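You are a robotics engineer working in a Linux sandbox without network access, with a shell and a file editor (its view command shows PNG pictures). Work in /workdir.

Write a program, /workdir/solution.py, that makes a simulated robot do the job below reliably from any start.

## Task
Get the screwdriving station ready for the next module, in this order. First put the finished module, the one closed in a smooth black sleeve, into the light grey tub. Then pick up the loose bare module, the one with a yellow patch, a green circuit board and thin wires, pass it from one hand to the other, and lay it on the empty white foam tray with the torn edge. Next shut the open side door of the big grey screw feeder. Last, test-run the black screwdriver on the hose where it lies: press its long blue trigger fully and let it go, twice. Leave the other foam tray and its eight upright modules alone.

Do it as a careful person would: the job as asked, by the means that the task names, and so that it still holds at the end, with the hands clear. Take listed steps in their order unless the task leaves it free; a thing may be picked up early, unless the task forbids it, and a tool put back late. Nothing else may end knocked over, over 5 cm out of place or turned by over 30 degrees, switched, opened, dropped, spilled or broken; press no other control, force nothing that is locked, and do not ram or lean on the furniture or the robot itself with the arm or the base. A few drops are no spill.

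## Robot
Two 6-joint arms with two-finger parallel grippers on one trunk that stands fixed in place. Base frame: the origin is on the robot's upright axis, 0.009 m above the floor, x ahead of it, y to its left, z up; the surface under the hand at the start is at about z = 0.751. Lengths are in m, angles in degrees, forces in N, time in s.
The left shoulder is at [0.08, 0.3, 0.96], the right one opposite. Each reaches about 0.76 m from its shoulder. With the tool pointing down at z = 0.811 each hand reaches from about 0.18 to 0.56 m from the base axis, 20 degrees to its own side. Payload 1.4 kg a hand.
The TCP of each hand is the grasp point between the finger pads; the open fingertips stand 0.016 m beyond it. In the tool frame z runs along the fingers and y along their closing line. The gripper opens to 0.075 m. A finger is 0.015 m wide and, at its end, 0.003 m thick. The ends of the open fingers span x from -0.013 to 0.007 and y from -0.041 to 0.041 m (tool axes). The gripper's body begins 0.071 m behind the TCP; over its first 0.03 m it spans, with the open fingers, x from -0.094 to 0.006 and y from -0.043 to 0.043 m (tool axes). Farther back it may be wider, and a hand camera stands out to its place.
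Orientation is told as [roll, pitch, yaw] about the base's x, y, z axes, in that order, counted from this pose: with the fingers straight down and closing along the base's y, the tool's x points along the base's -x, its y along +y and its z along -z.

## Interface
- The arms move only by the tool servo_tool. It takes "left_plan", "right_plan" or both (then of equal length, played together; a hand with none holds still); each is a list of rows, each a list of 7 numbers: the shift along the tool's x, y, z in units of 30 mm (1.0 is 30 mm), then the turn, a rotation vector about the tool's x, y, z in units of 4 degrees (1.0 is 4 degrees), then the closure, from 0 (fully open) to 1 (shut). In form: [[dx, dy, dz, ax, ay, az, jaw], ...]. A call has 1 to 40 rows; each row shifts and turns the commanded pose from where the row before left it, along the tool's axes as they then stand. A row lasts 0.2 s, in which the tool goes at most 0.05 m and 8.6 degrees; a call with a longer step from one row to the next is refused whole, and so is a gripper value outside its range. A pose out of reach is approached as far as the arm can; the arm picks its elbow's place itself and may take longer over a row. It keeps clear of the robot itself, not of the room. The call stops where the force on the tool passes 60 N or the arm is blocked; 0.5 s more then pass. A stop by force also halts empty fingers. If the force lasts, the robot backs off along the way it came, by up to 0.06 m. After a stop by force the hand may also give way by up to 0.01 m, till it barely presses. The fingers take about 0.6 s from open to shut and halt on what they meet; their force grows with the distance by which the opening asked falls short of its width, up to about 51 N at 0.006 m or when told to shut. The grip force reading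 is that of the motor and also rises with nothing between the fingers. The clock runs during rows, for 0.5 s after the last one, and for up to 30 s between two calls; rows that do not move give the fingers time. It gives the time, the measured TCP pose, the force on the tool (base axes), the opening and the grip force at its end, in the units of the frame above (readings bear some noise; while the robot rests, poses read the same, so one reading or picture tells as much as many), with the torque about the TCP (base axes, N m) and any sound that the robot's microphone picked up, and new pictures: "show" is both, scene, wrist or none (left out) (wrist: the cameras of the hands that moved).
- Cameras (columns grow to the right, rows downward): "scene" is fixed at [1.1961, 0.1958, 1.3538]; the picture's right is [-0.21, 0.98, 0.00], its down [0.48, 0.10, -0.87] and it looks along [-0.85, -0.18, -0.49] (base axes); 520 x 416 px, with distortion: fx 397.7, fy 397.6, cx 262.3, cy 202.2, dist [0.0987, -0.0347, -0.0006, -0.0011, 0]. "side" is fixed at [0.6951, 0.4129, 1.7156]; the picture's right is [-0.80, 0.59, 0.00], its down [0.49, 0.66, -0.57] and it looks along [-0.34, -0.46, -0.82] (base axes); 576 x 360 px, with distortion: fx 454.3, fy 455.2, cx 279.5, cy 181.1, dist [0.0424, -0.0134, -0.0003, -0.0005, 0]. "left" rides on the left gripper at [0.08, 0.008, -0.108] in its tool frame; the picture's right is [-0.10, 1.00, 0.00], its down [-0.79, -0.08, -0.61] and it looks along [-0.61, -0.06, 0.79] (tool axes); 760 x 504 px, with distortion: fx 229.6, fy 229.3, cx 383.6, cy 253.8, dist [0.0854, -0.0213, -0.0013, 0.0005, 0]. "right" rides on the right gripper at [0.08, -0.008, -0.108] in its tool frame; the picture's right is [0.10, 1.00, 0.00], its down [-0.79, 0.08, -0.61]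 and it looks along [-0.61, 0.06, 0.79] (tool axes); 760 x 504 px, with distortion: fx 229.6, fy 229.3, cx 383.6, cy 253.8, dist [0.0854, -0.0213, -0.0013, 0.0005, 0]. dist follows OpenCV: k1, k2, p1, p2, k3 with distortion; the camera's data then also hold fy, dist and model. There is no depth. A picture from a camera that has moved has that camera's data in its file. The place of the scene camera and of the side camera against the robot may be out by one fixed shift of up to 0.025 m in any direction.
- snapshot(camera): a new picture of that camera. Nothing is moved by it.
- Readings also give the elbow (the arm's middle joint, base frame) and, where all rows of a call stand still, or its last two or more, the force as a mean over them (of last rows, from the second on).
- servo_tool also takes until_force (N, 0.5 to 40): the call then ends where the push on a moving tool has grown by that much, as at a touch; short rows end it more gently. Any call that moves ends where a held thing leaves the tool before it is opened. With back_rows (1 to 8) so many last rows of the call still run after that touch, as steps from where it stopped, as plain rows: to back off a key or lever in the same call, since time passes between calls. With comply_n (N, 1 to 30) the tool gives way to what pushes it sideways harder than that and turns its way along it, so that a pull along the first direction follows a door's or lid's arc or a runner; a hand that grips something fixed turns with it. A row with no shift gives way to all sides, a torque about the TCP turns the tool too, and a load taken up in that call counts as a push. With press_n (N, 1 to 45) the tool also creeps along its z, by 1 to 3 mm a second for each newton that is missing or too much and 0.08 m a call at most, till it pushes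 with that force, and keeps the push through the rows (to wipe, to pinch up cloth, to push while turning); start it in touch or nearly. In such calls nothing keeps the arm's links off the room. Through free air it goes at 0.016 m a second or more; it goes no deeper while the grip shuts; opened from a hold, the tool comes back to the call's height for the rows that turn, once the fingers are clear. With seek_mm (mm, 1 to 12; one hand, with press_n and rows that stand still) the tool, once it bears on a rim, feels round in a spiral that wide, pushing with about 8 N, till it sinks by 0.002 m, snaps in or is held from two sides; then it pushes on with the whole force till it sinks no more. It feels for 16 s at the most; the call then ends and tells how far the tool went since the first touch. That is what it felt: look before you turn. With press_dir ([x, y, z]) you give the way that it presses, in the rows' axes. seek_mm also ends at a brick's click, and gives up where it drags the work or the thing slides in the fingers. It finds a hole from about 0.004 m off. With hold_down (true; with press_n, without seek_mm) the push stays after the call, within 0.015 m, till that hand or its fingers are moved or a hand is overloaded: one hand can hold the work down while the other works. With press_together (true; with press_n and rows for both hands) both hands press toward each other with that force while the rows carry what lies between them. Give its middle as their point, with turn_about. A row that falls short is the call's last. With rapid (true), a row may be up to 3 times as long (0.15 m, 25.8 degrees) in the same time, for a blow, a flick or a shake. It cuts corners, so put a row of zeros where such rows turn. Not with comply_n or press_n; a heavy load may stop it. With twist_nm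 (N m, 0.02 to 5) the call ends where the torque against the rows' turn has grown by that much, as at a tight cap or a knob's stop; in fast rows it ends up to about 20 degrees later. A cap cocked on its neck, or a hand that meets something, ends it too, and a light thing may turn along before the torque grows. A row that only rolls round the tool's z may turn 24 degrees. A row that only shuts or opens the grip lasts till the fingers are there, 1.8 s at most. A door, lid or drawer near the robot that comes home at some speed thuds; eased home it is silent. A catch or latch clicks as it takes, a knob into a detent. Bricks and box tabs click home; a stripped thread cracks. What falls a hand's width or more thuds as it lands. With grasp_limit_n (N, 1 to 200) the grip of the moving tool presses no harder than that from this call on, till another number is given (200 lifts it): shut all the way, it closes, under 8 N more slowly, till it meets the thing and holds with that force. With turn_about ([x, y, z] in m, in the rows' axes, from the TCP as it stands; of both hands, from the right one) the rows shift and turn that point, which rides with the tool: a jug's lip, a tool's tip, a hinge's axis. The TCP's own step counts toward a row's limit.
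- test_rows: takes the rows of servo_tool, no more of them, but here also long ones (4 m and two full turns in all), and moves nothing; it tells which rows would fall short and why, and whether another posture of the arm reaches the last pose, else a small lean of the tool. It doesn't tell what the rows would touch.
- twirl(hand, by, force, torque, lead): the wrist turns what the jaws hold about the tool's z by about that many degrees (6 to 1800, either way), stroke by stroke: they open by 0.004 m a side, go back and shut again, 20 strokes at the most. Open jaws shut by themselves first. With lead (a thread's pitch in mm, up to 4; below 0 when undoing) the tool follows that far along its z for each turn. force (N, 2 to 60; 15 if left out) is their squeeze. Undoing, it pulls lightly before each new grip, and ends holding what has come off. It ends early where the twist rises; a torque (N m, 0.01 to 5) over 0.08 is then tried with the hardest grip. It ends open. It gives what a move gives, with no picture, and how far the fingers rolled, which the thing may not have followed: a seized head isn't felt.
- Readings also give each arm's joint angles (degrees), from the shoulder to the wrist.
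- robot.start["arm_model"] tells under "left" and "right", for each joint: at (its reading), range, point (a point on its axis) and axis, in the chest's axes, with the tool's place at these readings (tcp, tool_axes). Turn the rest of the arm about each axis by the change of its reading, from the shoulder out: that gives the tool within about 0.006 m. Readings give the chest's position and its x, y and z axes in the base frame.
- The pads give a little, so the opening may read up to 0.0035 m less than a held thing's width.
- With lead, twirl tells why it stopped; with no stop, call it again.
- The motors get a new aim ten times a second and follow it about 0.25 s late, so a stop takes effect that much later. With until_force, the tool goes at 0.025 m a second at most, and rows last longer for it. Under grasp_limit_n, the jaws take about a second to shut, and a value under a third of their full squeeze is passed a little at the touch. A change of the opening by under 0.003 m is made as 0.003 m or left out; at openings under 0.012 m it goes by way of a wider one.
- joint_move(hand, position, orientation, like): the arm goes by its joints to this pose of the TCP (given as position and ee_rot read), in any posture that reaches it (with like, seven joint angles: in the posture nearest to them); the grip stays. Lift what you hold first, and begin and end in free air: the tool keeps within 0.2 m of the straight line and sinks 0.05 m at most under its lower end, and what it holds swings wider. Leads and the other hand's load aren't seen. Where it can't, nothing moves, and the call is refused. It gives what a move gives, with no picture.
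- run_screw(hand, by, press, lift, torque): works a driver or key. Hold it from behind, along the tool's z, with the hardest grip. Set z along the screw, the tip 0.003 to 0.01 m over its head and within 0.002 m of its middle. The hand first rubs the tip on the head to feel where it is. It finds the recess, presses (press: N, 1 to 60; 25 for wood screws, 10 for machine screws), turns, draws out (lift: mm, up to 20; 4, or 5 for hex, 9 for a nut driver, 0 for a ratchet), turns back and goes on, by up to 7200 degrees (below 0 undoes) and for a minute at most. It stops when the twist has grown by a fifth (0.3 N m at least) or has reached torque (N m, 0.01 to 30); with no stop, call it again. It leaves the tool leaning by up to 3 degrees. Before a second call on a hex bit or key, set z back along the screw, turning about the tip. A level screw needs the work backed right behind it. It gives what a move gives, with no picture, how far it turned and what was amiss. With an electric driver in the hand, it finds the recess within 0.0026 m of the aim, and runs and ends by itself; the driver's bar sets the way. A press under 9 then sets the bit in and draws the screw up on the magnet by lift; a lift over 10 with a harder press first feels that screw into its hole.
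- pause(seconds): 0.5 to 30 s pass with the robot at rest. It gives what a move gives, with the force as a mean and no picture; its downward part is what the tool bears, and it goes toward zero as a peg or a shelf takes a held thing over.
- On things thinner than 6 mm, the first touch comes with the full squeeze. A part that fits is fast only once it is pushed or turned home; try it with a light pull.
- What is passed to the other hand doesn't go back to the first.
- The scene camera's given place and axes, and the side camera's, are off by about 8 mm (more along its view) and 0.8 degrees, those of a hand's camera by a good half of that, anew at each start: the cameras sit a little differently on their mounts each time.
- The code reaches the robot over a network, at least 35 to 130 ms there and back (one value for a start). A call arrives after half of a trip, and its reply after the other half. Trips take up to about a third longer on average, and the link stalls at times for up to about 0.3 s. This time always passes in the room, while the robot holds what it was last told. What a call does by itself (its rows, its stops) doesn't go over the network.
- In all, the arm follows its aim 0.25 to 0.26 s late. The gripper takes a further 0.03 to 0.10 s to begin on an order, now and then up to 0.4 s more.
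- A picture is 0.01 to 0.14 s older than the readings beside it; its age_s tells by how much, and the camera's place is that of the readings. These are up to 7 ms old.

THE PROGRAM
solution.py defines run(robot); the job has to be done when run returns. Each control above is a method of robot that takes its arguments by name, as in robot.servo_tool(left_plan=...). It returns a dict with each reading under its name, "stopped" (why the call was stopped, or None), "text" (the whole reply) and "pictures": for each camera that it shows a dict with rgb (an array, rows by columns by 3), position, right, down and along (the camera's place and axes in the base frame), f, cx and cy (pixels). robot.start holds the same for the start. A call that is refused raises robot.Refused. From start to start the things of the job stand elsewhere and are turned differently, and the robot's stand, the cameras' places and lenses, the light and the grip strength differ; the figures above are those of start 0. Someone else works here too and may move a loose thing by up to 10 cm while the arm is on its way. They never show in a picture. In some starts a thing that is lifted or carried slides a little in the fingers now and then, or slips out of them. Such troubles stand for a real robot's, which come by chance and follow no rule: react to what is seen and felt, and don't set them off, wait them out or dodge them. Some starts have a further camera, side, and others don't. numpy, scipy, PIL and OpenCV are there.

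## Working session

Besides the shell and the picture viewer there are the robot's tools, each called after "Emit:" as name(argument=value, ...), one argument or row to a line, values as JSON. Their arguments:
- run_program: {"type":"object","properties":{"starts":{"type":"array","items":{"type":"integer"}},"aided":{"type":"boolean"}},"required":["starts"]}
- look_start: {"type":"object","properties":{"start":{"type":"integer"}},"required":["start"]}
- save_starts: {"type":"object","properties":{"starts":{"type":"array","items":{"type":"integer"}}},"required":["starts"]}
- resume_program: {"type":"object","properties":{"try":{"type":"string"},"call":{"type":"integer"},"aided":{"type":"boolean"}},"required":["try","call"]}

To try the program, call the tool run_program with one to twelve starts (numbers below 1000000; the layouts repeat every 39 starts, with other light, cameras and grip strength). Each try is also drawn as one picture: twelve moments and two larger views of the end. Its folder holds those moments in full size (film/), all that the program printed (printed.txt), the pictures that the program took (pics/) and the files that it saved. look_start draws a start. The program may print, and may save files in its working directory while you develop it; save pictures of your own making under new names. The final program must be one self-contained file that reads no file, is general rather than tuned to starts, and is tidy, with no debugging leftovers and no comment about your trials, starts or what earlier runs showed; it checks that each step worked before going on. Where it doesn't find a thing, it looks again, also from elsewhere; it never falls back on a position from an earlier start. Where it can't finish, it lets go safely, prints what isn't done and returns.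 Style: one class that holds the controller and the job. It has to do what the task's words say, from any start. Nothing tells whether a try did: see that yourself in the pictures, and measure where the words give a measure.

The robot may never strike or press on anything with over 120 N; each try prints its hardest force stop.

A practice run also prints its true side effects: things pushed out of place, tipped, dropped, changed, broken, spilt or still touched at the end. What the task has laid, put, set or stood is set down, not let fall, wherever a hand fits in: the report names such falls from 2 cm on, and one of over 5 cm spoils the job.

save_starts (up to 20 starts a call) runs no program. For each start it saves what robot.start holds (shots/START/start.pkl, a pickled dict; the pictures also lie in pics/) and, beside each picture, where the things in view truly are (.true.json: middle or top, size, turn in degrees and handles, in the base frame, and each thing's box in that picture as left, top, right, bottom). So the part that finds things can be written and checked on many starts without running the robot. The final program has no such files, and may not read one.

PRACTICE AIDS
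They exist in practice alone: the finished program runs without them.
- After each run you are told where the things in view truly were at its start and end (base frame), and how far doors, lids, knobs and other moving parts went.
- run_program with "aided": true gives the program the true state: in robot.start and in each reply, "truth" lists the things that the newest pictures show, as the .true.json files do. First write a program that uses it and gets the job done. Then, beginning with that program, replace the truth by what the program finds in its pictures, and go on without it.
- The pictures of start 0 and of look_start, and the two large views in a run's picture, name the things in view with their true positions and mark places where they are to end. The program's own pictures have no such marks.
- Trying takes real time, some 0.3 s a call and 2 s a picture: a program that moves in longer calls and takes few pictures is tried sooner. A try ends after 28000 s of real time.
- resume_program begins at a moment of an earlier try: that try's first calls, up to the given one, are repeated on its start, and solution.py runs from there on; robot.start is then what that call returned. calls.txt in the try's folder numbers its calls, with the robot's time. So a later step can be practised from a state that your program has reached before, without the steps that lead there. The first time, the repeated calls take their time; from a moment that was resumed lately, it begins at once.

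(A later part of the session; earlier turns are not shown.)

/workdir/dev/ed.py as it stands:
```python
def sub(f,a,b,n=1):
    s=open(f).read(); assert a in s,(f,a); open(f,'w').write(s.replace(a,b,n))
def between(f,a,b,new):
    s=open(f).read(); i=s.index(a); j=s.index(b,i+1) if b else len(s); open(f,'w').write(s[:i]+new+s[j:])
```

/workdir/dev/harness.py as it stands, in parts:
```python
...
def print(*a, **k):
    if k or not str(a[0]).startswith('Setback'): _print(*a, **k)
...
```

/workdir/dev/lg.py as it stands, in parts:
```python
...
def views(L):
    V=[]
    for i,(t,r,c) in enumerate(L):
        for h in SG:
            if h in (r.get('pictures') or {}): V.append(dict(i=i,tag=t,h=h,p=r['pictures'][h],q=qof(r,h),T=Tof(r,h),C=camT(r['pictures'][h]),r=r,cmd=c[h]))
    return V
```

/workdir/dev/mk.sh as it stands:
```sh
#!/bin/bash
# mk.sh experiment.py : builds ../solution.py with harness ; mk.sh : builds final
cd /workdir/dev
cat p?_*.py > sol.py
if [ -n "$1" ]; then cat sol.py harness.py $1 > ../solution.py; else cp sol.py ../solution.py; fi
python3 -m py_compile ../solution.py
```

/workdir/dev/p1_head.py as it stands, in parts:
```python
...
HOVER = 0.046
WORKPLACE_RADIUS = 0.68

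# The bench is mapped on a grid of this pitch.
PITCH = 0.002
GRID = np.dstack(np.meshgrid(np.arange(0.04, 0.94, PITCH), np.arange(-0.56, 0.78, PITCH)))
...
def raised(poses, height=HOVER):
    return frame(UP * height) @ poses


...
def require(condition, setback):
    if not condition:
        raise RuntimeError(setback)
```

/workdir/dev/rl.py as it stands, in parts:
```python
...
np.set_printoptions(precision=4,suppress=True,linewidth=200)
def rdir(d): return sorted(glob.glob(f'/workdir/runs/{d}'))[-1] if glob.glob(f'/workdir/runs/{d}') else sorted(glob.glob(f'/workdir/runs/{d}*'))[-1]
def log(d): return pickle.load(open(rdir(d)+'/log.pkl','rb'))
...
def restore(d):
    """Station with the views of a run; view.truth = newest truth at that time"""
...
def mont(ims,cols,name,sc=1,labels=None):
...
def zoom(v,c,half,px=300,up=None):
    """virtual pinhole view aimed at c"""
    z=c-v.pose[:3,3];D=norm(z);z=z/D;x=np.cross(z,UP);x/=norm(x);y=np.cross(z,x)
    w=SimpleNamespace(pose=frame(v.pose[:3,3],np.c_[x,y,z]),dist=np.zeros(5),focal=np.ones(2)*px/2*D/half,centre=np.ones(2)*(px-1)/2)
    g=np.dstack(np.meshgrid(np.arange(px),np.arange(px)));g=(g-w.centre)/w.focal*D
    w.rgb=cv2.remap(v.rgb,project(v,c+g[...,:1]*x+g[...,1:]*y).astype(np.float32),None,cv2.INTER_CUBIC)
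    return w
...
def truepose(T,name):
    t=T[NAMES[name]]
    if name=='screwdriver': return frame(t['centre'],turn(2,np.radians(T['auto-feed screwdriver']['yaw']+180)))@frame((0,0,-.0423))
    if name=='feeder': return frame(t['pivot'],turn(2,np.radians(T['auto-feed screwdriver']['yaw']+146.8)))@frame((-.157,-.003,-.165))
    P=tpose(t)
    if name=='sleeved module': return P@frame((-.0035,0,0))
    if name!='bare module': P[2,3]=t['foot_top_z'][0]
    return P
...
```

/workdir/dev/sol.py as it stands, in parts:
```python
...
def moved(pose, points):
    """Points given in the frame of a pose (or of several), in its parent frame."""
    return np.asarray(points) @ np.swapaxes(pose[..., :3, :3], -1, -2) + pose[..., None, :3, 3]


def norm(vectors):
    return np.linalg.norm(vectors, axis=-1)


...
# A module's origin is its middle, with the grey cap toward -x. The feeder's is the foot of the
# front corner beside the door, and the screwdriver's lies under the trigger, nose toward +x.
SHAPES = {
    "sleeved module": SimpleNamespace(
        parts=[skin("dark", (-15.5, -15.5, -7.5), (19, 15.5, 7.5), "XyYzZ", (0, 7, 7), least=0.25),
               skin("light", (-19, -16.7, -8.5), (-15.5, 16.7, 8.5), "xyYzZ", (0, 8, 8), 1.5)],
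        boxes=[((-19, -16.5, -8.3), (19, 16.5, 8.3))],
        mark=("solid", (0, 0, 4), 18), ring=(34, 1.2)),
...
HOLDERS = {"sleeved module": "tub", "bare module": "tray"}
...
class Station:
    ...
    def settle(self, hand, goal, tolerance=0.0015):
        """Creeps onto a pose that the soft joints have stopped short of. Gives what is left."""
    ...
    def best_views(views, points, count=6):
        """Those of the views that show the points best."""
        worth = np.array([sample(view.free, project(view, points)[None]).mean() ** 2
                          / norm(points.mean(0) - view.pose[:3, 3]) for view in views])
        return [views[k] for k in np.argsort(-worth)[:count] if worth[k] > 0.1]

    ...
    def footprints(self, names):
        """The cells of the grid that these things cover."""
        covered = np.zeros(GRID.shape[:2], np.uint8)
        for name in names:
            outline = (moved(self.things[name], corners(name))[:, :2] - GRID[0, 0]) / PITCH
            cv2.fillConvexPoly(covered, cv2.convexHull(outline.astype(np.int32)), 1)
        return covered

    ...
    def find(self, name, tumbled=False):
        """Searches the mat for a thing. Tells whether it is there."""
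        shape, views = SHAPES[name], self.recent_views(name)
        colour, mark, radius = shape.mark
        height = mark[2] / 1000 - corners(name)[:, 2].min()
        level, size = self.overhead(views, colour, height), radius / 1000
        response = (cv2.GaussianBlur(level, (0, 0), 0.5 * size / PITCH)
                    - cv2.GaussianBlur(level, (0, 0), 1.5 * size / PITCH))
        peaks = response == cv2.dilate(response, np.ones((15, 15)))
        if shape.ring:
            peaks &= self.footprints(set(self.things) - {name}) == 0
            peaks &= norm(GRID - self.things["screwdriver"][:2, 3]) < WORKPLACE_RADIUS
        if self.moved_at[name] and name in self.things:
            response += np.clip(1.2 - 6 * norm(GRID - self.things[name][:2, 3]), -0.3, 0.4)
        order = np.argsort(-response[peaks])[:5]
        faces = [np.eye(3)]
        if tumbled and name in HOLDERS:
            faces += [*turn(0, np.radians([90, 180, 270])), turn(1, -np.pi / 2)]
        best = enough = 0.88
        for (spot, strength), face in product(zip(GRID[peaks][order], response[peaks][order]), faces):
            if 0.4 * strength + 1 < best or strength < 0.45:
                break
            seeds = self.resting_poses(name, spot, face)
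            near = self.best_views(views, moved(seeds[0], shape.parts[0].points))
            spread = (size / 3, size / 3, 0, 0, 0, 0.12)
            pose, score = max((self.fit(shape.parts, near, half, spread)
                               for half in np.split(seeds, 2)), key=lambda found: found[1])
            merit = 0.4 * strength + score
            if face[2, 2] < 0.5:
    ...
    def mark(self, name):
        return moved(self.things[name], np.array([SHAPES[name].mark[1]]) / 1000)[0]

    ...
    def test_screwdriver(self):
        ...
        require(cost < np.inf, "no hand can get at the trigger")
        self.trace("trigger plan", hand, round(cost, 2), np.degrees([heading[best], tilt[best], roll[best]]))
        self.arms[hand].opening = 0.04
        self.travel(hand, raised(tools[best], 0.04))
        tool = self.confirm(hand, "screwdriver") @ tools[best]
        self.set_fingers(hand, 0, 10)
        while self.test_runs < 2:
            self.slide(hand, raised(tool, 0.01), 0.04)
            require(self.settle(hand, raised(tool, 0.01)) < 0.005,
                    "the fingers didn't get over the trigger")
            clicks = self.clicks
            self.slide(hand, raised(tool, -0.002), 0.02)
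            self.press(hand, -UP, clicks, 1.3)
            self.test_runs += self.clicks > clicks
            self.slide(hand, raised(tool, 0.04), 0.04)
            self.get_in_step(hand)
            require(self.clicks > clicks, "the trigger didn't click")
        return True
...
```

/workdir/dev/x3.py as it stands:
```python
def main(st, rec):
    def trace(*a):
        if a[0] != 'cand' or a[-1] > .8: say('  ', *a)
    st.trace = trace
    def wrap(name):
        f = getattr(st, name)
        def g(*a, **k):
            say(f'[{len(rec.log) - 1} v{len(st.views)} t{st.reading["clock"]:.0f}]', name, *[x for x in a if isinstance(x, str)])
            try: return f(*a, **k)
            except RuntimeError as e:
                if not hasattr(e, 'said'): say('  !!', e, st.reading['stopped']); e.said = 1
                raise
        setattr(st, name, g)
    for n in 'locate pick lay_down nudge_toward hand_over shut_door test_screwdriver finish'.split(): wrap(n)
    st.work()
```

```bash
cd /workdir/dev && cat > mer.py <<'E'
from rl import *
for d in sys.argv[1:]:
  for D in sorted(glob.glob(f'/workdir/runs/{d}')):
    st=restore(os.path.basename(D));st.views=st.views[:14];T=st.views[-1].truth;st.things={};o=[]
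    for name in ('screwdriver','feeder','tray','tub',*HOLDERS):
        C=[];st.trace=lambda *a:C.append(a);ok=st.find(name)
        c=moved(truepose(T,name),np.array([SHAPES[name].mark[1]])/1000)[0,:2]
        t=max([a[-1] for a in C if norm(a[2]-c)<.05],default=-1);f=max([a[-1] for a in C if norm(a[2]-c)>.05],default=-1)
        o.append('%s %.2f/%.2f'%(name[:4],t,f))
    print(os.path.basename(D),*o,flush=True)
E
sed -i 's/if 0.4 \* strength + 1 < best or strength < 0.45:/if strength < 0.45:/' sol.py; python3 mer.py '021*' '013_start[357]' '013_start19' '013_start31' '012_start[14]'; ./mk.sh x3.py
```

```text
021_start10 scre 1.31/-1.00 feed -1.00/0.85 tray 1.26/0.92 tub 1.17/0.79 slee 1.18/0.17 bare 1.26/-0.45
021_start12 scre 1.21/0.15 feed 1.24/-0.30 tray 1.29/1.01 tub 1.27/-0.34 slee 1.11/0.10 bare 1.31/-0.58
021_start13 scre 1.22/0.74 feed 1.27/0.68 tray 1.03/0.06 tub 0.99/-0.29 slee 0.85/-0.09 bare 1.15/-0.55
021_start35 scre 1.28/-1.00 feed 1.07/0.68 tray 1.28/0.54 tub 1.24/0.72 slee 1.24/0.24 bare 1.37/-0.44
021_start41 scre 1.31/-1.00 feed -1.00/-0.25 tray 1.19/0.38 tub 1.16/0.66 slee 1.08/0.48 bare 1.18/-0.62
021_start50 scre 1.26/-1.00 feed 1.24/0.66 tray 1.27/0.41 tub 1.19/-0.29 slee 1.19/0.34 bare 1.32/-0.36
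021_start68 scre 1.29/-1.00 feed 1.01/0.94 tray 1.31/0.44 tub 1.26/0.72 slee 1.20/0.49 bare 1.30/-0.37
021_start9 scre 1.30/-1.00 feed 1.28/0.61 tray 1.28/0.42 tub 1.30/-0.17 slee 1.07/0.16 bare 1.39/-0.68
013_start3 scre 1.23/-1.00 feed 1.30/0.66 tray 1.34/0.38 tub 1.23/-0.27 slee 1.19/0.53 bare 1.27/-0.68
013_start5 scre 1.22/-1.00 feed 1.28/0.67 tray 1.29/0.46 tub 1.33/-1.00 slee 1.18/0.09 bare 1.28/-0.37
013_start7 scre 1.24/-1.00 feed 1.23/-0.25 tray 1.30/0.41 tub 1.34/-0.18 slee 1.15/0.16 bare 1.38/-0.67
013_start19 scre 1.21/-1.00 feed 1.29/-0.30 tray 1.26/0.98 tub 1.28/0.85 slee 1.03/0.70 bare 1.29/-0.37
013_start31 scre 1.25/-0.12 feed 1.33/0.71 tray 1.30/0.10 tub 1.04/0.63 slee 1.06/0.06 bare 1.26/-0.44
012_start1 scre 1.19/-1.00 feed 1.25/0.73 tray 1.33/0.89 tub 1.18/-0.18 slee 1.08/0.54 bare 1.02/-0.69
012_start4 scre 1.26/-1.00 feed 1.27/0.68 tray 1.19/1.00 tub 1.30/-0.12 slee 1.29/0.60 bare 1.20/-0.64
```

```bash
cd /workdir/dev && sed -i 's/if 0.4 \* strength + 1 < best or strength < 0.45:/if strength < 0.45:/' sol.py; python3 - <<'E'
from rl import *
ims=[]
for D,nm in (('021_start68','feeder'),('021_start10','feeder'),('021_start12','tray'),('012_start4','tray'),('013_start19','tub'),('013_start19','sleeved module'),('021_start13','screwdriver'),('021_start13','tub')):
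    st=restore(D);st.views=st.views[:14];T=st.views[-1].truth;st.things={};o=[]
    for name in ('screwdriver','feeder','tray','tub',*HOLDERS):
        C=[];st.trace=lambda *a:C.append(a);ok=st.find(name)
        if name==nm: break
    c=moved(truepose(T,name),np.array([SHAPES[name].mark[1]])/1000)[0]
    f=max([a for a in C if norm(a[2]-c[:2])>.05],key=lambda a:a[-1])
    print(D,name,'true',c[:2],[a[2:] for a in C if norm(a[2]-c[:2])<.05],'false',f[2:],min(T,key=lambda k:norm(T[k]['centre'][:2]-f[2])))
    p=np.r_[f[2],c[2]] if f[-1]>0 else c;v=st.best_views(st.views,p[None])[0];ims.append(zoom(v,p,.15,300).rgb)
mont(ims,4,'o')
E
./mk.sh x3.py
```

```text
021_start68 feeder true [ 0.7894 -0.1158] [(array([ 0.78 , -0.108]), np.float64(0.5), np.float64(0.81), np.float64(1.01))] false (array([ 0.522, -0.56 ]), np.float64(0.54), np.float64(0.72), np.float64(0.94)) screwdriver direction switch
021_start10 feeder true [ 0.8182 -0.1012] [] false (array([ 0.612, -0.56 ]), np.float64(0.52), np.float64(0.64), np.float64(0.85)) screwdriver direction switch
021_start12 tray true [ 0.702 -0.065] [(array([ 0.686, -0.066]), np.float64(0.91), np.float64(0.97), np.float64(1.29))] false (array([0.544, 0.102]), np.float64(0.96), np.float64(0.66), np.float64(1.01)) pass tub
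012_start4 tray true [ 0.704 -0.127] [(array([ 0.702, -0.122]), np.float64(0.82), np.float64(0.95), np.float64(1.19))] false (array([0.644, 0.096]), np.float64(0.93), np.float64(0.64), np.float64(1.0)) pass tub
013_start19 tub true [0.474 0.246] [(array([0.478, 0.244]), np.float64(1.0), np.float64(0.9), np.float64(1.28))] false (array([ 0.324, -0.56 ]), np.float64(0.74), np.float64(0.91), np.float64(0.85)) screwdriver hose bundle
013_start19 sleeved module true [0.3554 0.0961] [(array([0.358, 0.094]), np.float64(1.23), np.float64(0.76), np.float64(1.03))] false (array([ 0.252, -0.56 ]), np.float64(0.89), np.float64(0.68), np.float64(0.7)) screwdriver hose bundle
021_start13 screwdriver true [ 0.4   -0.363] [(array([ 0.408, -0.356]), np.float64(0.85), np.float64(0.88), np.float64(1.22))] false (array([0.71 , 0.778]), np.float64(0.67), np.float64(0.47), np.float64(0.74)) module holder
021_start13 tub true [ 0.402 -0.016] [(array([ 0.398, -0.014]), np.float64(0.88), np.float64(0.9), np.float64(0.99))] false (array([ 0.848, -0.116]), np.float64(0.56), np.float64(0.14), np.float64(-0.29)) torn foam tray
```

View /workdir/v/o.png

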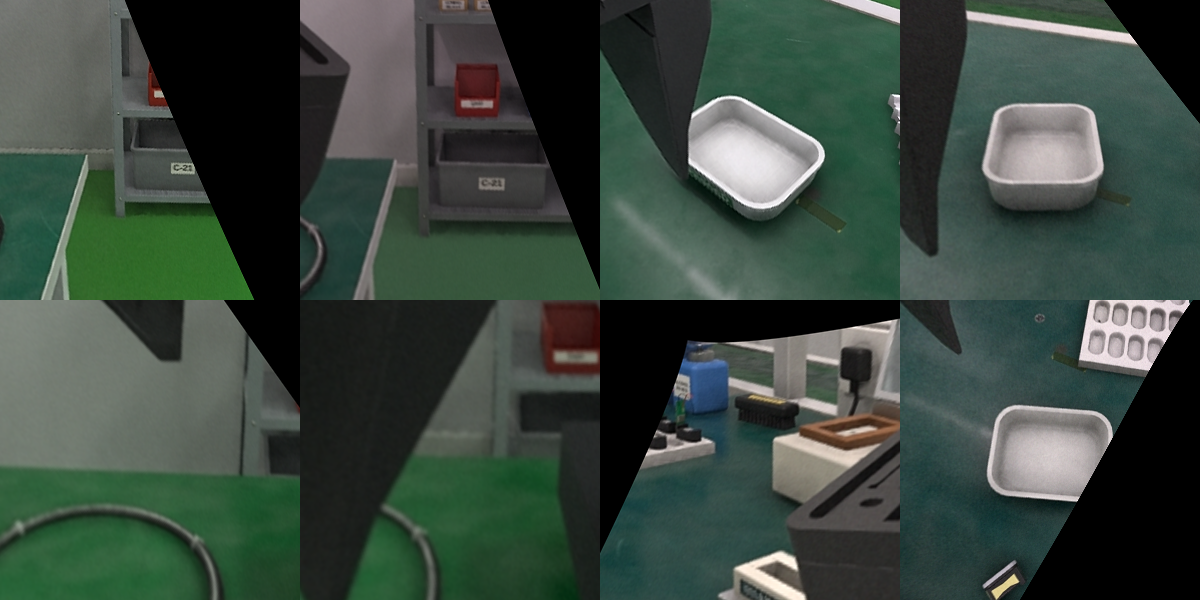

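```bash
cd /workdir/dev && python3 - <<'E'
from ed import *
sub('p4_see.py','''        peaks = response == cv2.dilate(response, np.ones((15, 15)))
        if shape.ring:
            peaks &= self.footprints(set(self.things) - {name}) == 0
            peaks &= norm(GRID - self.things["screwdriver"][:2, 3]) < WORKPLACE_RADIUS
''','''        peaks = response == cv2.dilate(response, np.ones((15, 15)), borderValue=9)
        if shape.ring:
            peaks &= self.footprints(set(self.things) - {name}) == 0
        if name != "screwdriver":
            radius = HOSE_REACH if name == "feeder" else WORKPLACE_RADIUS
            peaks &= norm(GRID - self.things["screwdriver"][:2, 3]) < radius
''')
sub('p1_head.py','WORKPLACE_RADIUS = 0.68\n','WORKPLACE_RADIUS = 0.68\nHOSE_REACH = 0.35\n')
sub('p5_job.py','''            require(self.settle(hand, raised(tool, 0.01)) < 0.005,
''','''            require(self.settle(hand, raised(tool, 0.01), 0.002) < 0.009,
''')
sub('mer.py',"'tray','tub'","'tub','tray'")
sub('mer.py',"        o.append('%s %.2f/%.2f'%(name[:4],t,f))","        w=[a[2] for a in C if a[-1]==f]\n        o.append('%s %.2f/%.2f'%(name[:4],t,f)+('(%s)'%min(T,key=lambda k:norm(T[k]['centre'][:2]-w[0]))[:6] if f>.5 else ''))")
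E
./mk.sh x3.py; sed -i 's/if 0.4 \* strength + 1 < best or strength < 0.45:/if strength < 0.45:/' sol.py; python3 mer.py '021*' '013_start[357]' '013_start19' '013_start31' '012_start[14]' '011_start22'; ./mk.sh x3.py
```

```text
021_start10 scre 1.31/-1.00 feed -1.00/-1.00 tub 1.17/1.21(torn f) tray -1.00/0.91(pass t) slee 1.18/0.14 bare 1.26/-0.42
021_start12 scre 1.21/0.15 feed 1.24/-1.00 tub 1.27/1.14(torn f) tray 1.29/-1.00 slee 1.11/0.10 bare 1.31/-0.54
021_start13 scre 1.22/-1.00 feed 1.27/-1.00 tub 0.99/0.96(torn f) tray 1.02/-1.00 slee 0.85/-0.09 bare 1.15/-0.50
021_start35 scre 1.28/-1.00 feed 1.07/-1.00 tub 1.24/1.20(torn f) tray 1.28/-1.00 slee 1.24/0.33 bare 1.37/-0.42
021_start41 scre 1.31/-1.00 feed -1.00/-1.00 tub 1.16/1.09(torn f) tray 1.18/-0.35 slee 1.08/0.48 bare 1.18/-0.62
021_start50 scre 1.26/-1.00 feed 1.24/-1.00 tub 1.19/1.15(torn f) tray 1.27/-1.00 slee 1.19/0.34 bare 1.32/-0.36
021_start68 scre 1.29/-1.00 feed 1.01/-1.00 tub 1.26/1.19(torn f) tray 1.31/-1.00 slee 1.20/0.13 bare 1.30/-0.55
021_start9 scre 1.30/-1.00 feed 1.28/-1.00 tub 1.30/1.20(torn f) tray 1.29/-1.00 slee 1.07/0.16 bare 1.39/-0.68
013_start3 scre 1.23/-1.00 feed 1.30/-1.00 tub 1.23/0.96(torn f) tray 1.34/-1.00 slee 1.19/0.53(electr) bare 1.27/-0.69
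013_start5 scre 1.22/-1.00 feed 1.28/-1.00 tub 1.33/1.00(torn f) tray 1.29/-1.00 slee 1.18/0.08 bare 1.28/-0.58
013_start7 scre 1.24/-1.00 feed 1.23/-1.00 tub 1.35/1.16(torn f) tray 1.30/-1.00 slee 1.15/0.16 bare 1.38/-0.67
013_start19 scre 1.21/-1.00 feed 1.29/-1.00 tub 1.28/1.15(torn f) tray 1.26/-1.00 slee 1.03/0.25 bare 1.29/-0.63
013_start31 scre 1.25/-0.12 feed 1.32/-1.00 tub 1.04/1.17(torn f) tray -1.00/0.08 slee 1.06/0.06 bare 1.26/-0.44
012_start1 scre 1.19/-1.00 feed 1.25/-1.00 tub 1.18/1.09(torn f) tray 1.34/-1.00 slee 1.08/0.54(electr) bare 1.02/-0.70
012_start4 scre 1.26/-1.00 feed 1.27/-1.00 tub 1.30/1.08(torn f) tray 1.19/-1.00 slee 1.29/0.60(electr) bare 1.20/-0.45
011_start22 scre 1.13/-1.00 feed 1.33/-1.00 tub 1.32/1.12(torn f) tray 1.22/-1.00 slee 1.16/-0.03 bare 1.04/-0.41
```

```bash
cd /workdir/dev; wc -l p*.py; cat mk.sh; cat x3.py
```

```text
  280 p1_head.py
  379 p2_arm.py
  219 p3_cal.py
  295 p4_see.py
  486 p5_job.py
 1659 total
#!/bin/bash
# mk.sh experiment.py : builds ../solution.py with harness ; mk.sh : builds final
cd /workdir/dev
cat p?_*.py > sol.py
if [ -n "$1" ]; then cat sol.py harness.py $1 > ../solution.py; else cp sol.py ../solution.py; fi
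python3 -m py_compile ../solution.py
def main(st, rec):
    def trace(*a):
        if a[0] != 'cand' or a[-1] > .8: say('  ', *a)
    st.trace = trace
    def wrap(name):
        f = getattr(st, name)
        def g(*a, **k):
            say(f'[{len(rec.log) - 1} v{len(st.views)} t{st.reading["clock"]:.0f}]', name, *[x for x in a if isinstance(x, str)])
            try: return f(*a, **k)
            except RuntimeError as e:
                if not hasattr(e, 'said'): say('  !!', e, st.reading['stopped']); e.said = 1
                raise
        setattr(st, name, g)
    for n in 'locate pick lay_down nudge_toward hand_over shut_door test_screwdriver finish'.split(): wrap(n)
    st.work()
```

```bash
cd /workdir/dev; cat p4_see.py
```

```text
    # ---------------------------------------------------------------- finding things

    def colour_cast(self, hand):
        """What grey looks like to a hand's camera."""
        pixels = np.vstack([view.rgb[::8, ::8][view.free[::8, ::8] > view.mat[::8, ::8]]
                            for view in self.views if view.hand == hand]).astype(np.float32)
        pixels = pixels[(pixels.min(1) > 30) & (pixels.max(1) < 245)]
        return np.median(pixels / pixels.mean(1, keepdims=True), 0)

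    def evidence(self, view):
        """For each colour, a picture of how much the view speaks for it, from -100 to 100."""
        if view.evidence is None:
            rgb = cv2.GaussianBlur(view.rgb.astype(np.float32), (0, 0), 0.7)
            burnt_out = (rgb.min(2, keepdims=True) / 255) ** 8
            red, green, blue = cv2.split(rgb / self.colour_cast(view.hand) ** (1 - burnt_out) + 6)
            shade, greenness, blueness = np.log([red + green + blue, green / red, blue / red])
            mat = ((greenness > 0.1) & (green > 0.95 * blue) & (view.free > 0)).astype(np.float32)
            bright = np.clip((shade - surroundings(shade, mat)) / 0.5, -1, 1)
            coolness, warmth = np.log(blue / green), np.log(np.minimum(red, green) / blue)
            solid = 2 - 4.4 * greenness / np.maximum(surroundings(greenness, mat), 0.1)
            solid = np.clip(np.maximum(solid, 20 * coolness), -1, 1)
            gloom = np.minimum(cv2.morphologyEx(shade, cv2.MORPH_BLACKHAT, np.ones((61, 61))), 1.1)
            black = np.minimum(5 * gloom - 4.5, cv2.erode(solid, np.ones((3, 3))))
            dot = cv2.GaussianBlur(gloom, (0, 0), 2.5) - cv2.GaussianBlur(gloom, (0, 0), 12)
            colours = {
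                "solid": solid, "mat": -solid, "light": 0.6 * solid + 0.4 * bright,
                "dark": 0.7 * solid - 0.3 * bright,
                "dot": np.minimum(1.5 * dot, np.maximum(3 - 10 * blueness, 0)),
                "black": cv2.dilate(black, np.ones((7, 7))),
                "cream": np.min([(warmth - 0.07) / 0.07, solid, 2 * bright + 0.5], 0),
                "yellow": np.minimum((warmth - 0.5) / 0.3, solid),
                "blue": np.minimum(blueness / 0.15 - 2, 15 * coolness),
                "navy": np.minimum(blueness / 0.1 - 1.8, 15 * coolness)}
            view.evidence = {colour: (100 * np.clip(value, -1, 1) * view.free).astype(np.int8)
                             for colour, value in colours.items()}
        return view.evidence

    def overhead(self, views, colour, height):
        """The views' joint evidence of a colour at a height over the bench, on the grid."""
        total, weights = 0, 0.02
        for view in views:
            both = np.dstack([self.evidence(view)[colour] / 100, view.free]).astype(np.float32)
            value, seen = cv2.split(self.from_above(view, both, height))
            rise = abs(view.pose[2, 3] - self.bench - height) + 0.05
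            steep = rise / np.hypot(rise, norm(GRID - view.pose[:2, 3]))
            total, weights = total + steep * value, weights + steep * seen
        return total / weights

    @staticmethod
    def best_views(views, points, count=6):
        """Those of the views that show the points best."""
        worth = np.array([sample(view.free, project(view, points)[None]).mean() ** 2
                          / norm(points.mean(0) - view.pose[:3, 3]) for view in views])
        return [views[k] for k in np.argsort(-worth)[:count] if worth[k] > 0.1]

    def agreement(self, parts, views, poses):
        """For each pose and part: the evidence summed over what the views show of it, and that
        area. A nearer view counts for more."""
        found, shown = np.zeros((2, len(poses), len(parts)))
        for number, part in enumerate(parts):
            points = moved(poses, part.points)
            areas = part.areas @ np.swapaxes(poses[:, :3, :3], 1, 2)
            for view in views:
                sight = view.pose[:3, 3] - points
                weight = np.maximum((areas * sight).sum(2), 0) / norm(sight) ** 3
                weight *= norm(view.pose[:3, 3] - points.mean((0, 1)))
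                pixels = project(view, points)
                weight *= sample(view.free, pixels)
                values = sample(self.evidence(view)[part.colour].astype(np.int16), pixels)
                found[:, number] += (weight * values).sum(1) / 100
                shown[:, number] += weight.sum(1)
        return found, shown + 1e-9

    def likeness(self, part, views, pose):
        """How well the views show a part's colour where a pose puts it, from -1 to 1."""
        return np.divide(*self.agreement([part], views, pose[None])).item()

    def fit(self, parts, views, seeds, spread, rounds=12):
        """The pose near one of the seeds at which the parts agree best with the views, and how
        well. The spread gives the likely shifts along and turns about the base's axes."""
        origins, steps = np.arange(len(seeds)), np.zeros((len(seeds), 6))
        for size in np.geomspace(1, 0.03, rounds):
            picks = np.arange(max(100, 2 * len(origins))) % len(origins)
            nudges = self.random.normal(0, size, (len(picks), 6)) * np.sign(spread)
            nudges[:len(origins)] = 0
            origins, steps = origins[picks], steps[picks] + nudges
            change, poses = from_vector(steps * spread), seeds[origins]
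            poses = frame(poses[:, :3, 3] + change[:, :3, 3], (change @ poses)[:, :3, :3])
            found, shown = self.agreement(parts, views, poses)
            score = found.sum(1) / shown.sum(1).max()
            best = np.argsort(0.003 * (steps ** 2).sum(1) - score)[:12]
            origins, steps = origins[best], steps[best]
        return poses[best[0]], score[best[0]]

    def note(self, name, pose):
        """Remembers where a thing is, and that the arms must keep clear of it."""
        self.things[name] = pose
        self.solids[name] = [block(*box, pose) for box in SHAPES[name].boxes]

    def resting_poses(self, name, spot, face):
        """Poses, at all yaws, of a thing that lies on a face with its mark over a spot."""
        poses = frame(axes=turn(2, np.arange(0, 2 * np.pi, np.pi / 16)) @ face)
        marks = moved(poses, np.array([SHAPES[name].mark[1]]) / 1000)[:, 0]
        poses[:, :2, 3] = spot - marks[:, :2]
        poses[:, 2, 3] = self.bench - moved(poses, corners(name))[..., 2].min(1)
        return poses

    def footprints(self, names):
        """The cells of the grid that these things cover."""
        covered = np.zeros(GRID.shape[:2], np.uint8)
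        for name in names:
            outline = (moved(self.things[name], corners(name))[:, :2] - GRID[0, 0]) / PITCH
            cv2.fillConvexPoly(covered, cv2.convexHull(outline.astype(np.int32)), 1)
        return covered

    def map_clutter(self):
        """Maps all else on the bench: thin things like the hose are low, the others tall."""
        taken = (self.overhead(self.views, "solid", 0.011) > 0.55).astype(np.uint8)
        thick = cv2.morphologyEx(taken, cv2.MORPH_OPEN, np.ones((13, 13)))
        lumps, known = cv2.connectedComponents(thick)[1], self.footprints(self.things)
        tall = (lumps > 0) & ~np.isin(lumps, lumps[known > 0])
        low = cv2.erode(taken, np.ones((2, 2))) > cv2.dilate(known, np.ones((25, 25)))
        for name, cells, height in (("low clutter", low, 0.016), ("tall clutter", tall, 0.12)):
            distances = PITCH * cv2.distanceTransform(np.uint8(~cells), cv2.DIST_L2, 5)
            self.clutter[name] = distances, height

    def recent_views(self, name):
        """The pictures taken since a thing last moved."""
        return self.views[self.moved_at[name]:]

    def find(self, name, tumbled=False):
        """Searches the mat for a thing. Tells whether it is there."""
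        shape, views = SHAPES[name], self.recent_views(name)
        colour, mark, radius = shape.mark
        height = mark[2] / 1000 - corners(name)[:, 2].min()
        level, size = self.overhead(views, colour, height), radius / 1000
        response = (cv2.GaussianBlur(level, (0, 0), 0.5 * size / PITCH)
                    - cv2.GaussianBlur(level, (0, 0), 1.5 * size / PITCH))
        peaks = response == cv2.dilate(response, np.ones((15, 15)), borderValue=9)
        if shape.ring:
            peaks &= self.footprints(set(self.things) - {name}) == 0
        if name != "screwdriver":
            radius = HOSE_REACH if name == "feeder" else WORKPLACE_RADIUS
            peaks &= norm(GRID - self.things["screwdriver"][:2, 3]) < radius
        if self.moved_at[name] and name in self.things:
            response += np.clip(1.2 - 6 * norm(GRID - self.things[name][:2, 3]), -0.3, 0.4)
        order = np.argsort(-response[peaks])[:5]
        faces = [np.eye(3)]
        if tumbled and name in HOLDERS:
            faces += [*turn(0, np.radians([90, 180, 270])), turn(1, -np.pi / 2)]
        best = enough = 0.88
        for (spot, strength), face in product(zip(GRID[peaks][order], response[peaks][order]), faces):
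            if 0.4 * strength + 1 < best or strength < 0.45:
                break
            seeds = self.resting_poses(name, spot, face)
            near = self.best_views(views, moved(seeds[0], shape.parts[0].points))
            spread = (size / 3, size / 3, 0, 0, 0, 0.12)
            pose, score = max((self.fit(shape.parts, near, half, spread)
                               for half in np.split(seeds, 2)), key=lambda found: found[1])
            merit = 0.4 * strength + score
            if face[2, 2] < 0.5:
                merit -= 0.1
            elif any(self.likeness(part, near, pose) < part.least for part in shape.parts):
                merit -= 0.5
            if shape.ring:
                ring = mat_around(pose, self.bench, shape.ring[0] / 1000, shape.ring[1])
                merit += self.likeness(ring, near, pose) - 1
            self.trace("cand", name, spot, round(strength, 2), round(score, 2), round(merit, 2))
            if merit > best:
                best = merit
                self.note(name, pose)
        return best > enough

    def find_in_holder(self, name):
        """Searches for a module where it belongs, dark on the light ground."""
        holder, views = self.things[HOLDERS[name]], self.recent_views(name)
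        floor, half = FLOORS[HOLDERS[name]]
        black = cv2.GaussianBlur(self.overhead(views, "black", floor + 0.011), (0, 0), 2)
        black[(abs((GRID - holder[:2, 3]) @ holder[:2, :2]) > half).any(2)] = -1
        black[norm(GRID - self.mark(name)[:2]) > 0.06] = -1
        self.trace("in holder", name, black.max())
        if black.max() < 0.1:
            return False
        seeds = self.resting_poses(name, GRID.reshape(-1, 2)[black.argmax()], np.eye(3))
        self.note(name, self.fit(SHAPES[name].parts, views[-4:], raised(seeds, floor),
                                 (0.005, 0.005, 0, 0, 0, 0.12))[0])
        return True

    def is_in_holder(self, name):
        """Tells whether a module lies well inside the place where it belongs."""
        floor, half = FLOORS[HOLDERS[name]]
        spot = moved(inverse(self.things[HOLDERS[name]]), [self.mark(name)])[0]
        return (abs(spot[:2]) < np.array(half) - 0.002).all() and spot[2] > floor

    def mark(self, name):
        return moved(self.things[name], np.array([SHAPES[name].mark[1]]) / 1000)[0]

    def look_at(self, spot, side=UP, hands=tuple(SIDE)):
        """Looks at a spot from close by, if it can with a free hand: about from that side, and
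        from another place than just before."""
        heading, tilt, roll, aside, distance = combinations(
            HEADINGS[::2], np.radians(np.arange(-10, 81, 15)), np.radians(np.arange(-100, 101, 50)),
            [-0.8, 0, 0.8], [0.2, 0.25, 0.31, 0.37, 0.46])
        axes = aim(heading, tilt, roll)
        sight = 0.27 * axes[:, :, 0] + aside[:, None] * axes[:, :, 1] - axes[:, :, 2]
        sight /= norm(sight)[:, None]
        tools = frame(spot + distance[:, None] * sight, axes) @ frame((-0.08, 0, 0.108))
        costs = 4 * distance + 2 * norm(sight - side / norm(side)) ** 2 + 0.2 * abs(aside)
        for view in self.views[-3:]:
            before = view.pose[:3, 3] - spot
            costs += 1.5 * np.exp(-(norm(sight - before / norm(before)) / 0.3) ** 2)
        costs = {hand: costs + 0.2 * norm(self.solve(hand, tools)[0] - self.joints(hand))
                 + 0.3 * self.arms[hand].parked + 2 * bool(self.arms[hand].load) for hand in hands}
        for _ in range(5):
            cost, best, hand = min((*self.cheapest(costs[hand], [(hand, tools)], least=0.025), hand)
                                   for hand in hands)
            if cost < np.inf and self.go_alone(hand, tools[best]):
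                return self.look(hand)
            costs[hand] += 3 * (norm(tools[:, :3, 3] - tools[best, :3, 3]) < 0.12)
        raise RuntimeError("there is no place to look from")

    def look_around(self, hand):
        """Looks out over the bench from a new posture close to the trunk."""
        x, y, z, heading, tilt = self.random.uniform((0.3, 0.05, 0.97, -0.6, 0.6),
                                                     (0.36, 0.3, 1.05, 0.4, 1.1))
        if self.go_alone(hand, frame((x, SIDE[hand] * y, z), aim(SIDE[hand] * heading, tilt))):
            self.look(hand)

    def is_well_seen(self, name):
        """Tells whether two pictures show a thing from close by and from above."""
        spot, count = self.mark(name), 0
        points = moved(self.things[name], SHAPES[name].parts[0].points)
        for view in self.recent_views(name):
            sight = view.pose[:3, 3] - spot
            shown = sample(view.free, project(view, points)[None])
            count += norm(sight) < min(0.39, 1.7 * sight[2]) and shown.mean() > 0.7
        return count >= 2

    def locate(self, name, closely=True):
        """Finds a thing, with as many new looks from new places as that takes."""
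        for looks in range(10):
            if closely and name in self.things and looks < 4 and not self.is_well_seen(name):
                self.look_at(self.mark(name))
                continue
            if name in HOLDERS and self.moved_at[name] and self.find_in_holder(name):
                return
            if self.recent_views(name) and self.find(name, self.moved_at[name] or looks > 3):
                if not closely or looks >= 3 or self.is_well_seen(name):
                    return
            elif name in self.things and looks % 3 == 2:
                self.look_at(self.mark(name))
            else:
                self.look_around(list(SIDE)[looks % 2])
        self.moved_at[name] = len(self.views)
        raise RuntimeError(f"the {name} is nowhere to be seen")

    def refine(self, name, views=None):
        """Fits a thing's place on its support anew, to the pictures that show it best."""
        parts, pose = SHAPES[name].parts, self.things[name]
        views = views or self.best_views(self.recent_views(name), moved(pose, parts[0].points), 4)
        self.note(name, self.fit(parts, views, pose[None], (0.004, 0.004, 0, 0, 0, 0.06))[0])

    def confirm(self, hand, name):
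        """Checks from above a thing that it is still in its place. Gives the small correction
        of that place that this closer look brings."""
        parts, known, views = SHAPES[name].parts, self.things[name], [self.look(hand)]
        pose, score = self.fit(parts, views, known[None], (0.005, 0.005, 0, 0, 0, 0.08))
        shift = norm(pose[:3, 3] - known[:3, 3])
        self.trace("confirm", name, round(score, 2), round(shift * 1000, 1), round(self.likeness(parts[0], views, known), 2))
        if score < 0.15 or shift > (0.015 if name in FLOORS else 0.007):
            self.moved_at[name] = len(self.views)
            raise RuntimeError(f"the {name} is not where it was")
        self.refine(name)
        return self.things[name] @ inverse(known)

    def see_door(self):
        """Looks at the feeder's side and gives the angle at which its door stands open."""
        feeder = self.things["feeder"]
        spot = moved(feeder, [(0.07, 0.03, 0.2)])[0]
        views = [self.look_at(spot, feeder[:3, :3] @ (slant, 1, 0.2)) for slant in (-0.3, 0.3)]
        front = self.best_views(self.views[:-2], self.mark("feeder")[None], 3)
        self.refine("feeder", views + front)
        angles, along, height = combinations(np.radians(np.arange(-4, 100)),
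                                             np.arange(-4, 5) * 0.002, np.arange(-2, 3) * 0.002)
        swings = frame(np.c_[along, 0 * along, height], turn(2, -angles))
        leaves = self.things["feeder"] @ HINGE @ swings
        found, shown = self.agreement([KNOB], views, leaves)
        scores = (found / np.maximum(shown, 0.5 * shown.max()))[:, 0]
        best = np.argmax(scores - 0.1 * angles)
        self.trace("door", np.degrees(angles[best]), along[best], height[best], scores[best], scores.reshape(-1, 45 * 8).max(1).round(2))
        require(scores[best] > 0.25, "the feeder's door is not to be seen")
        self.note("feeder", self.things["feeder"] @ frame((along[best], 0, 0)))
        self.solids["door"] = [block(*box, leaves[best]) for box in DOOR_BOXES]
        return angles[best]
```

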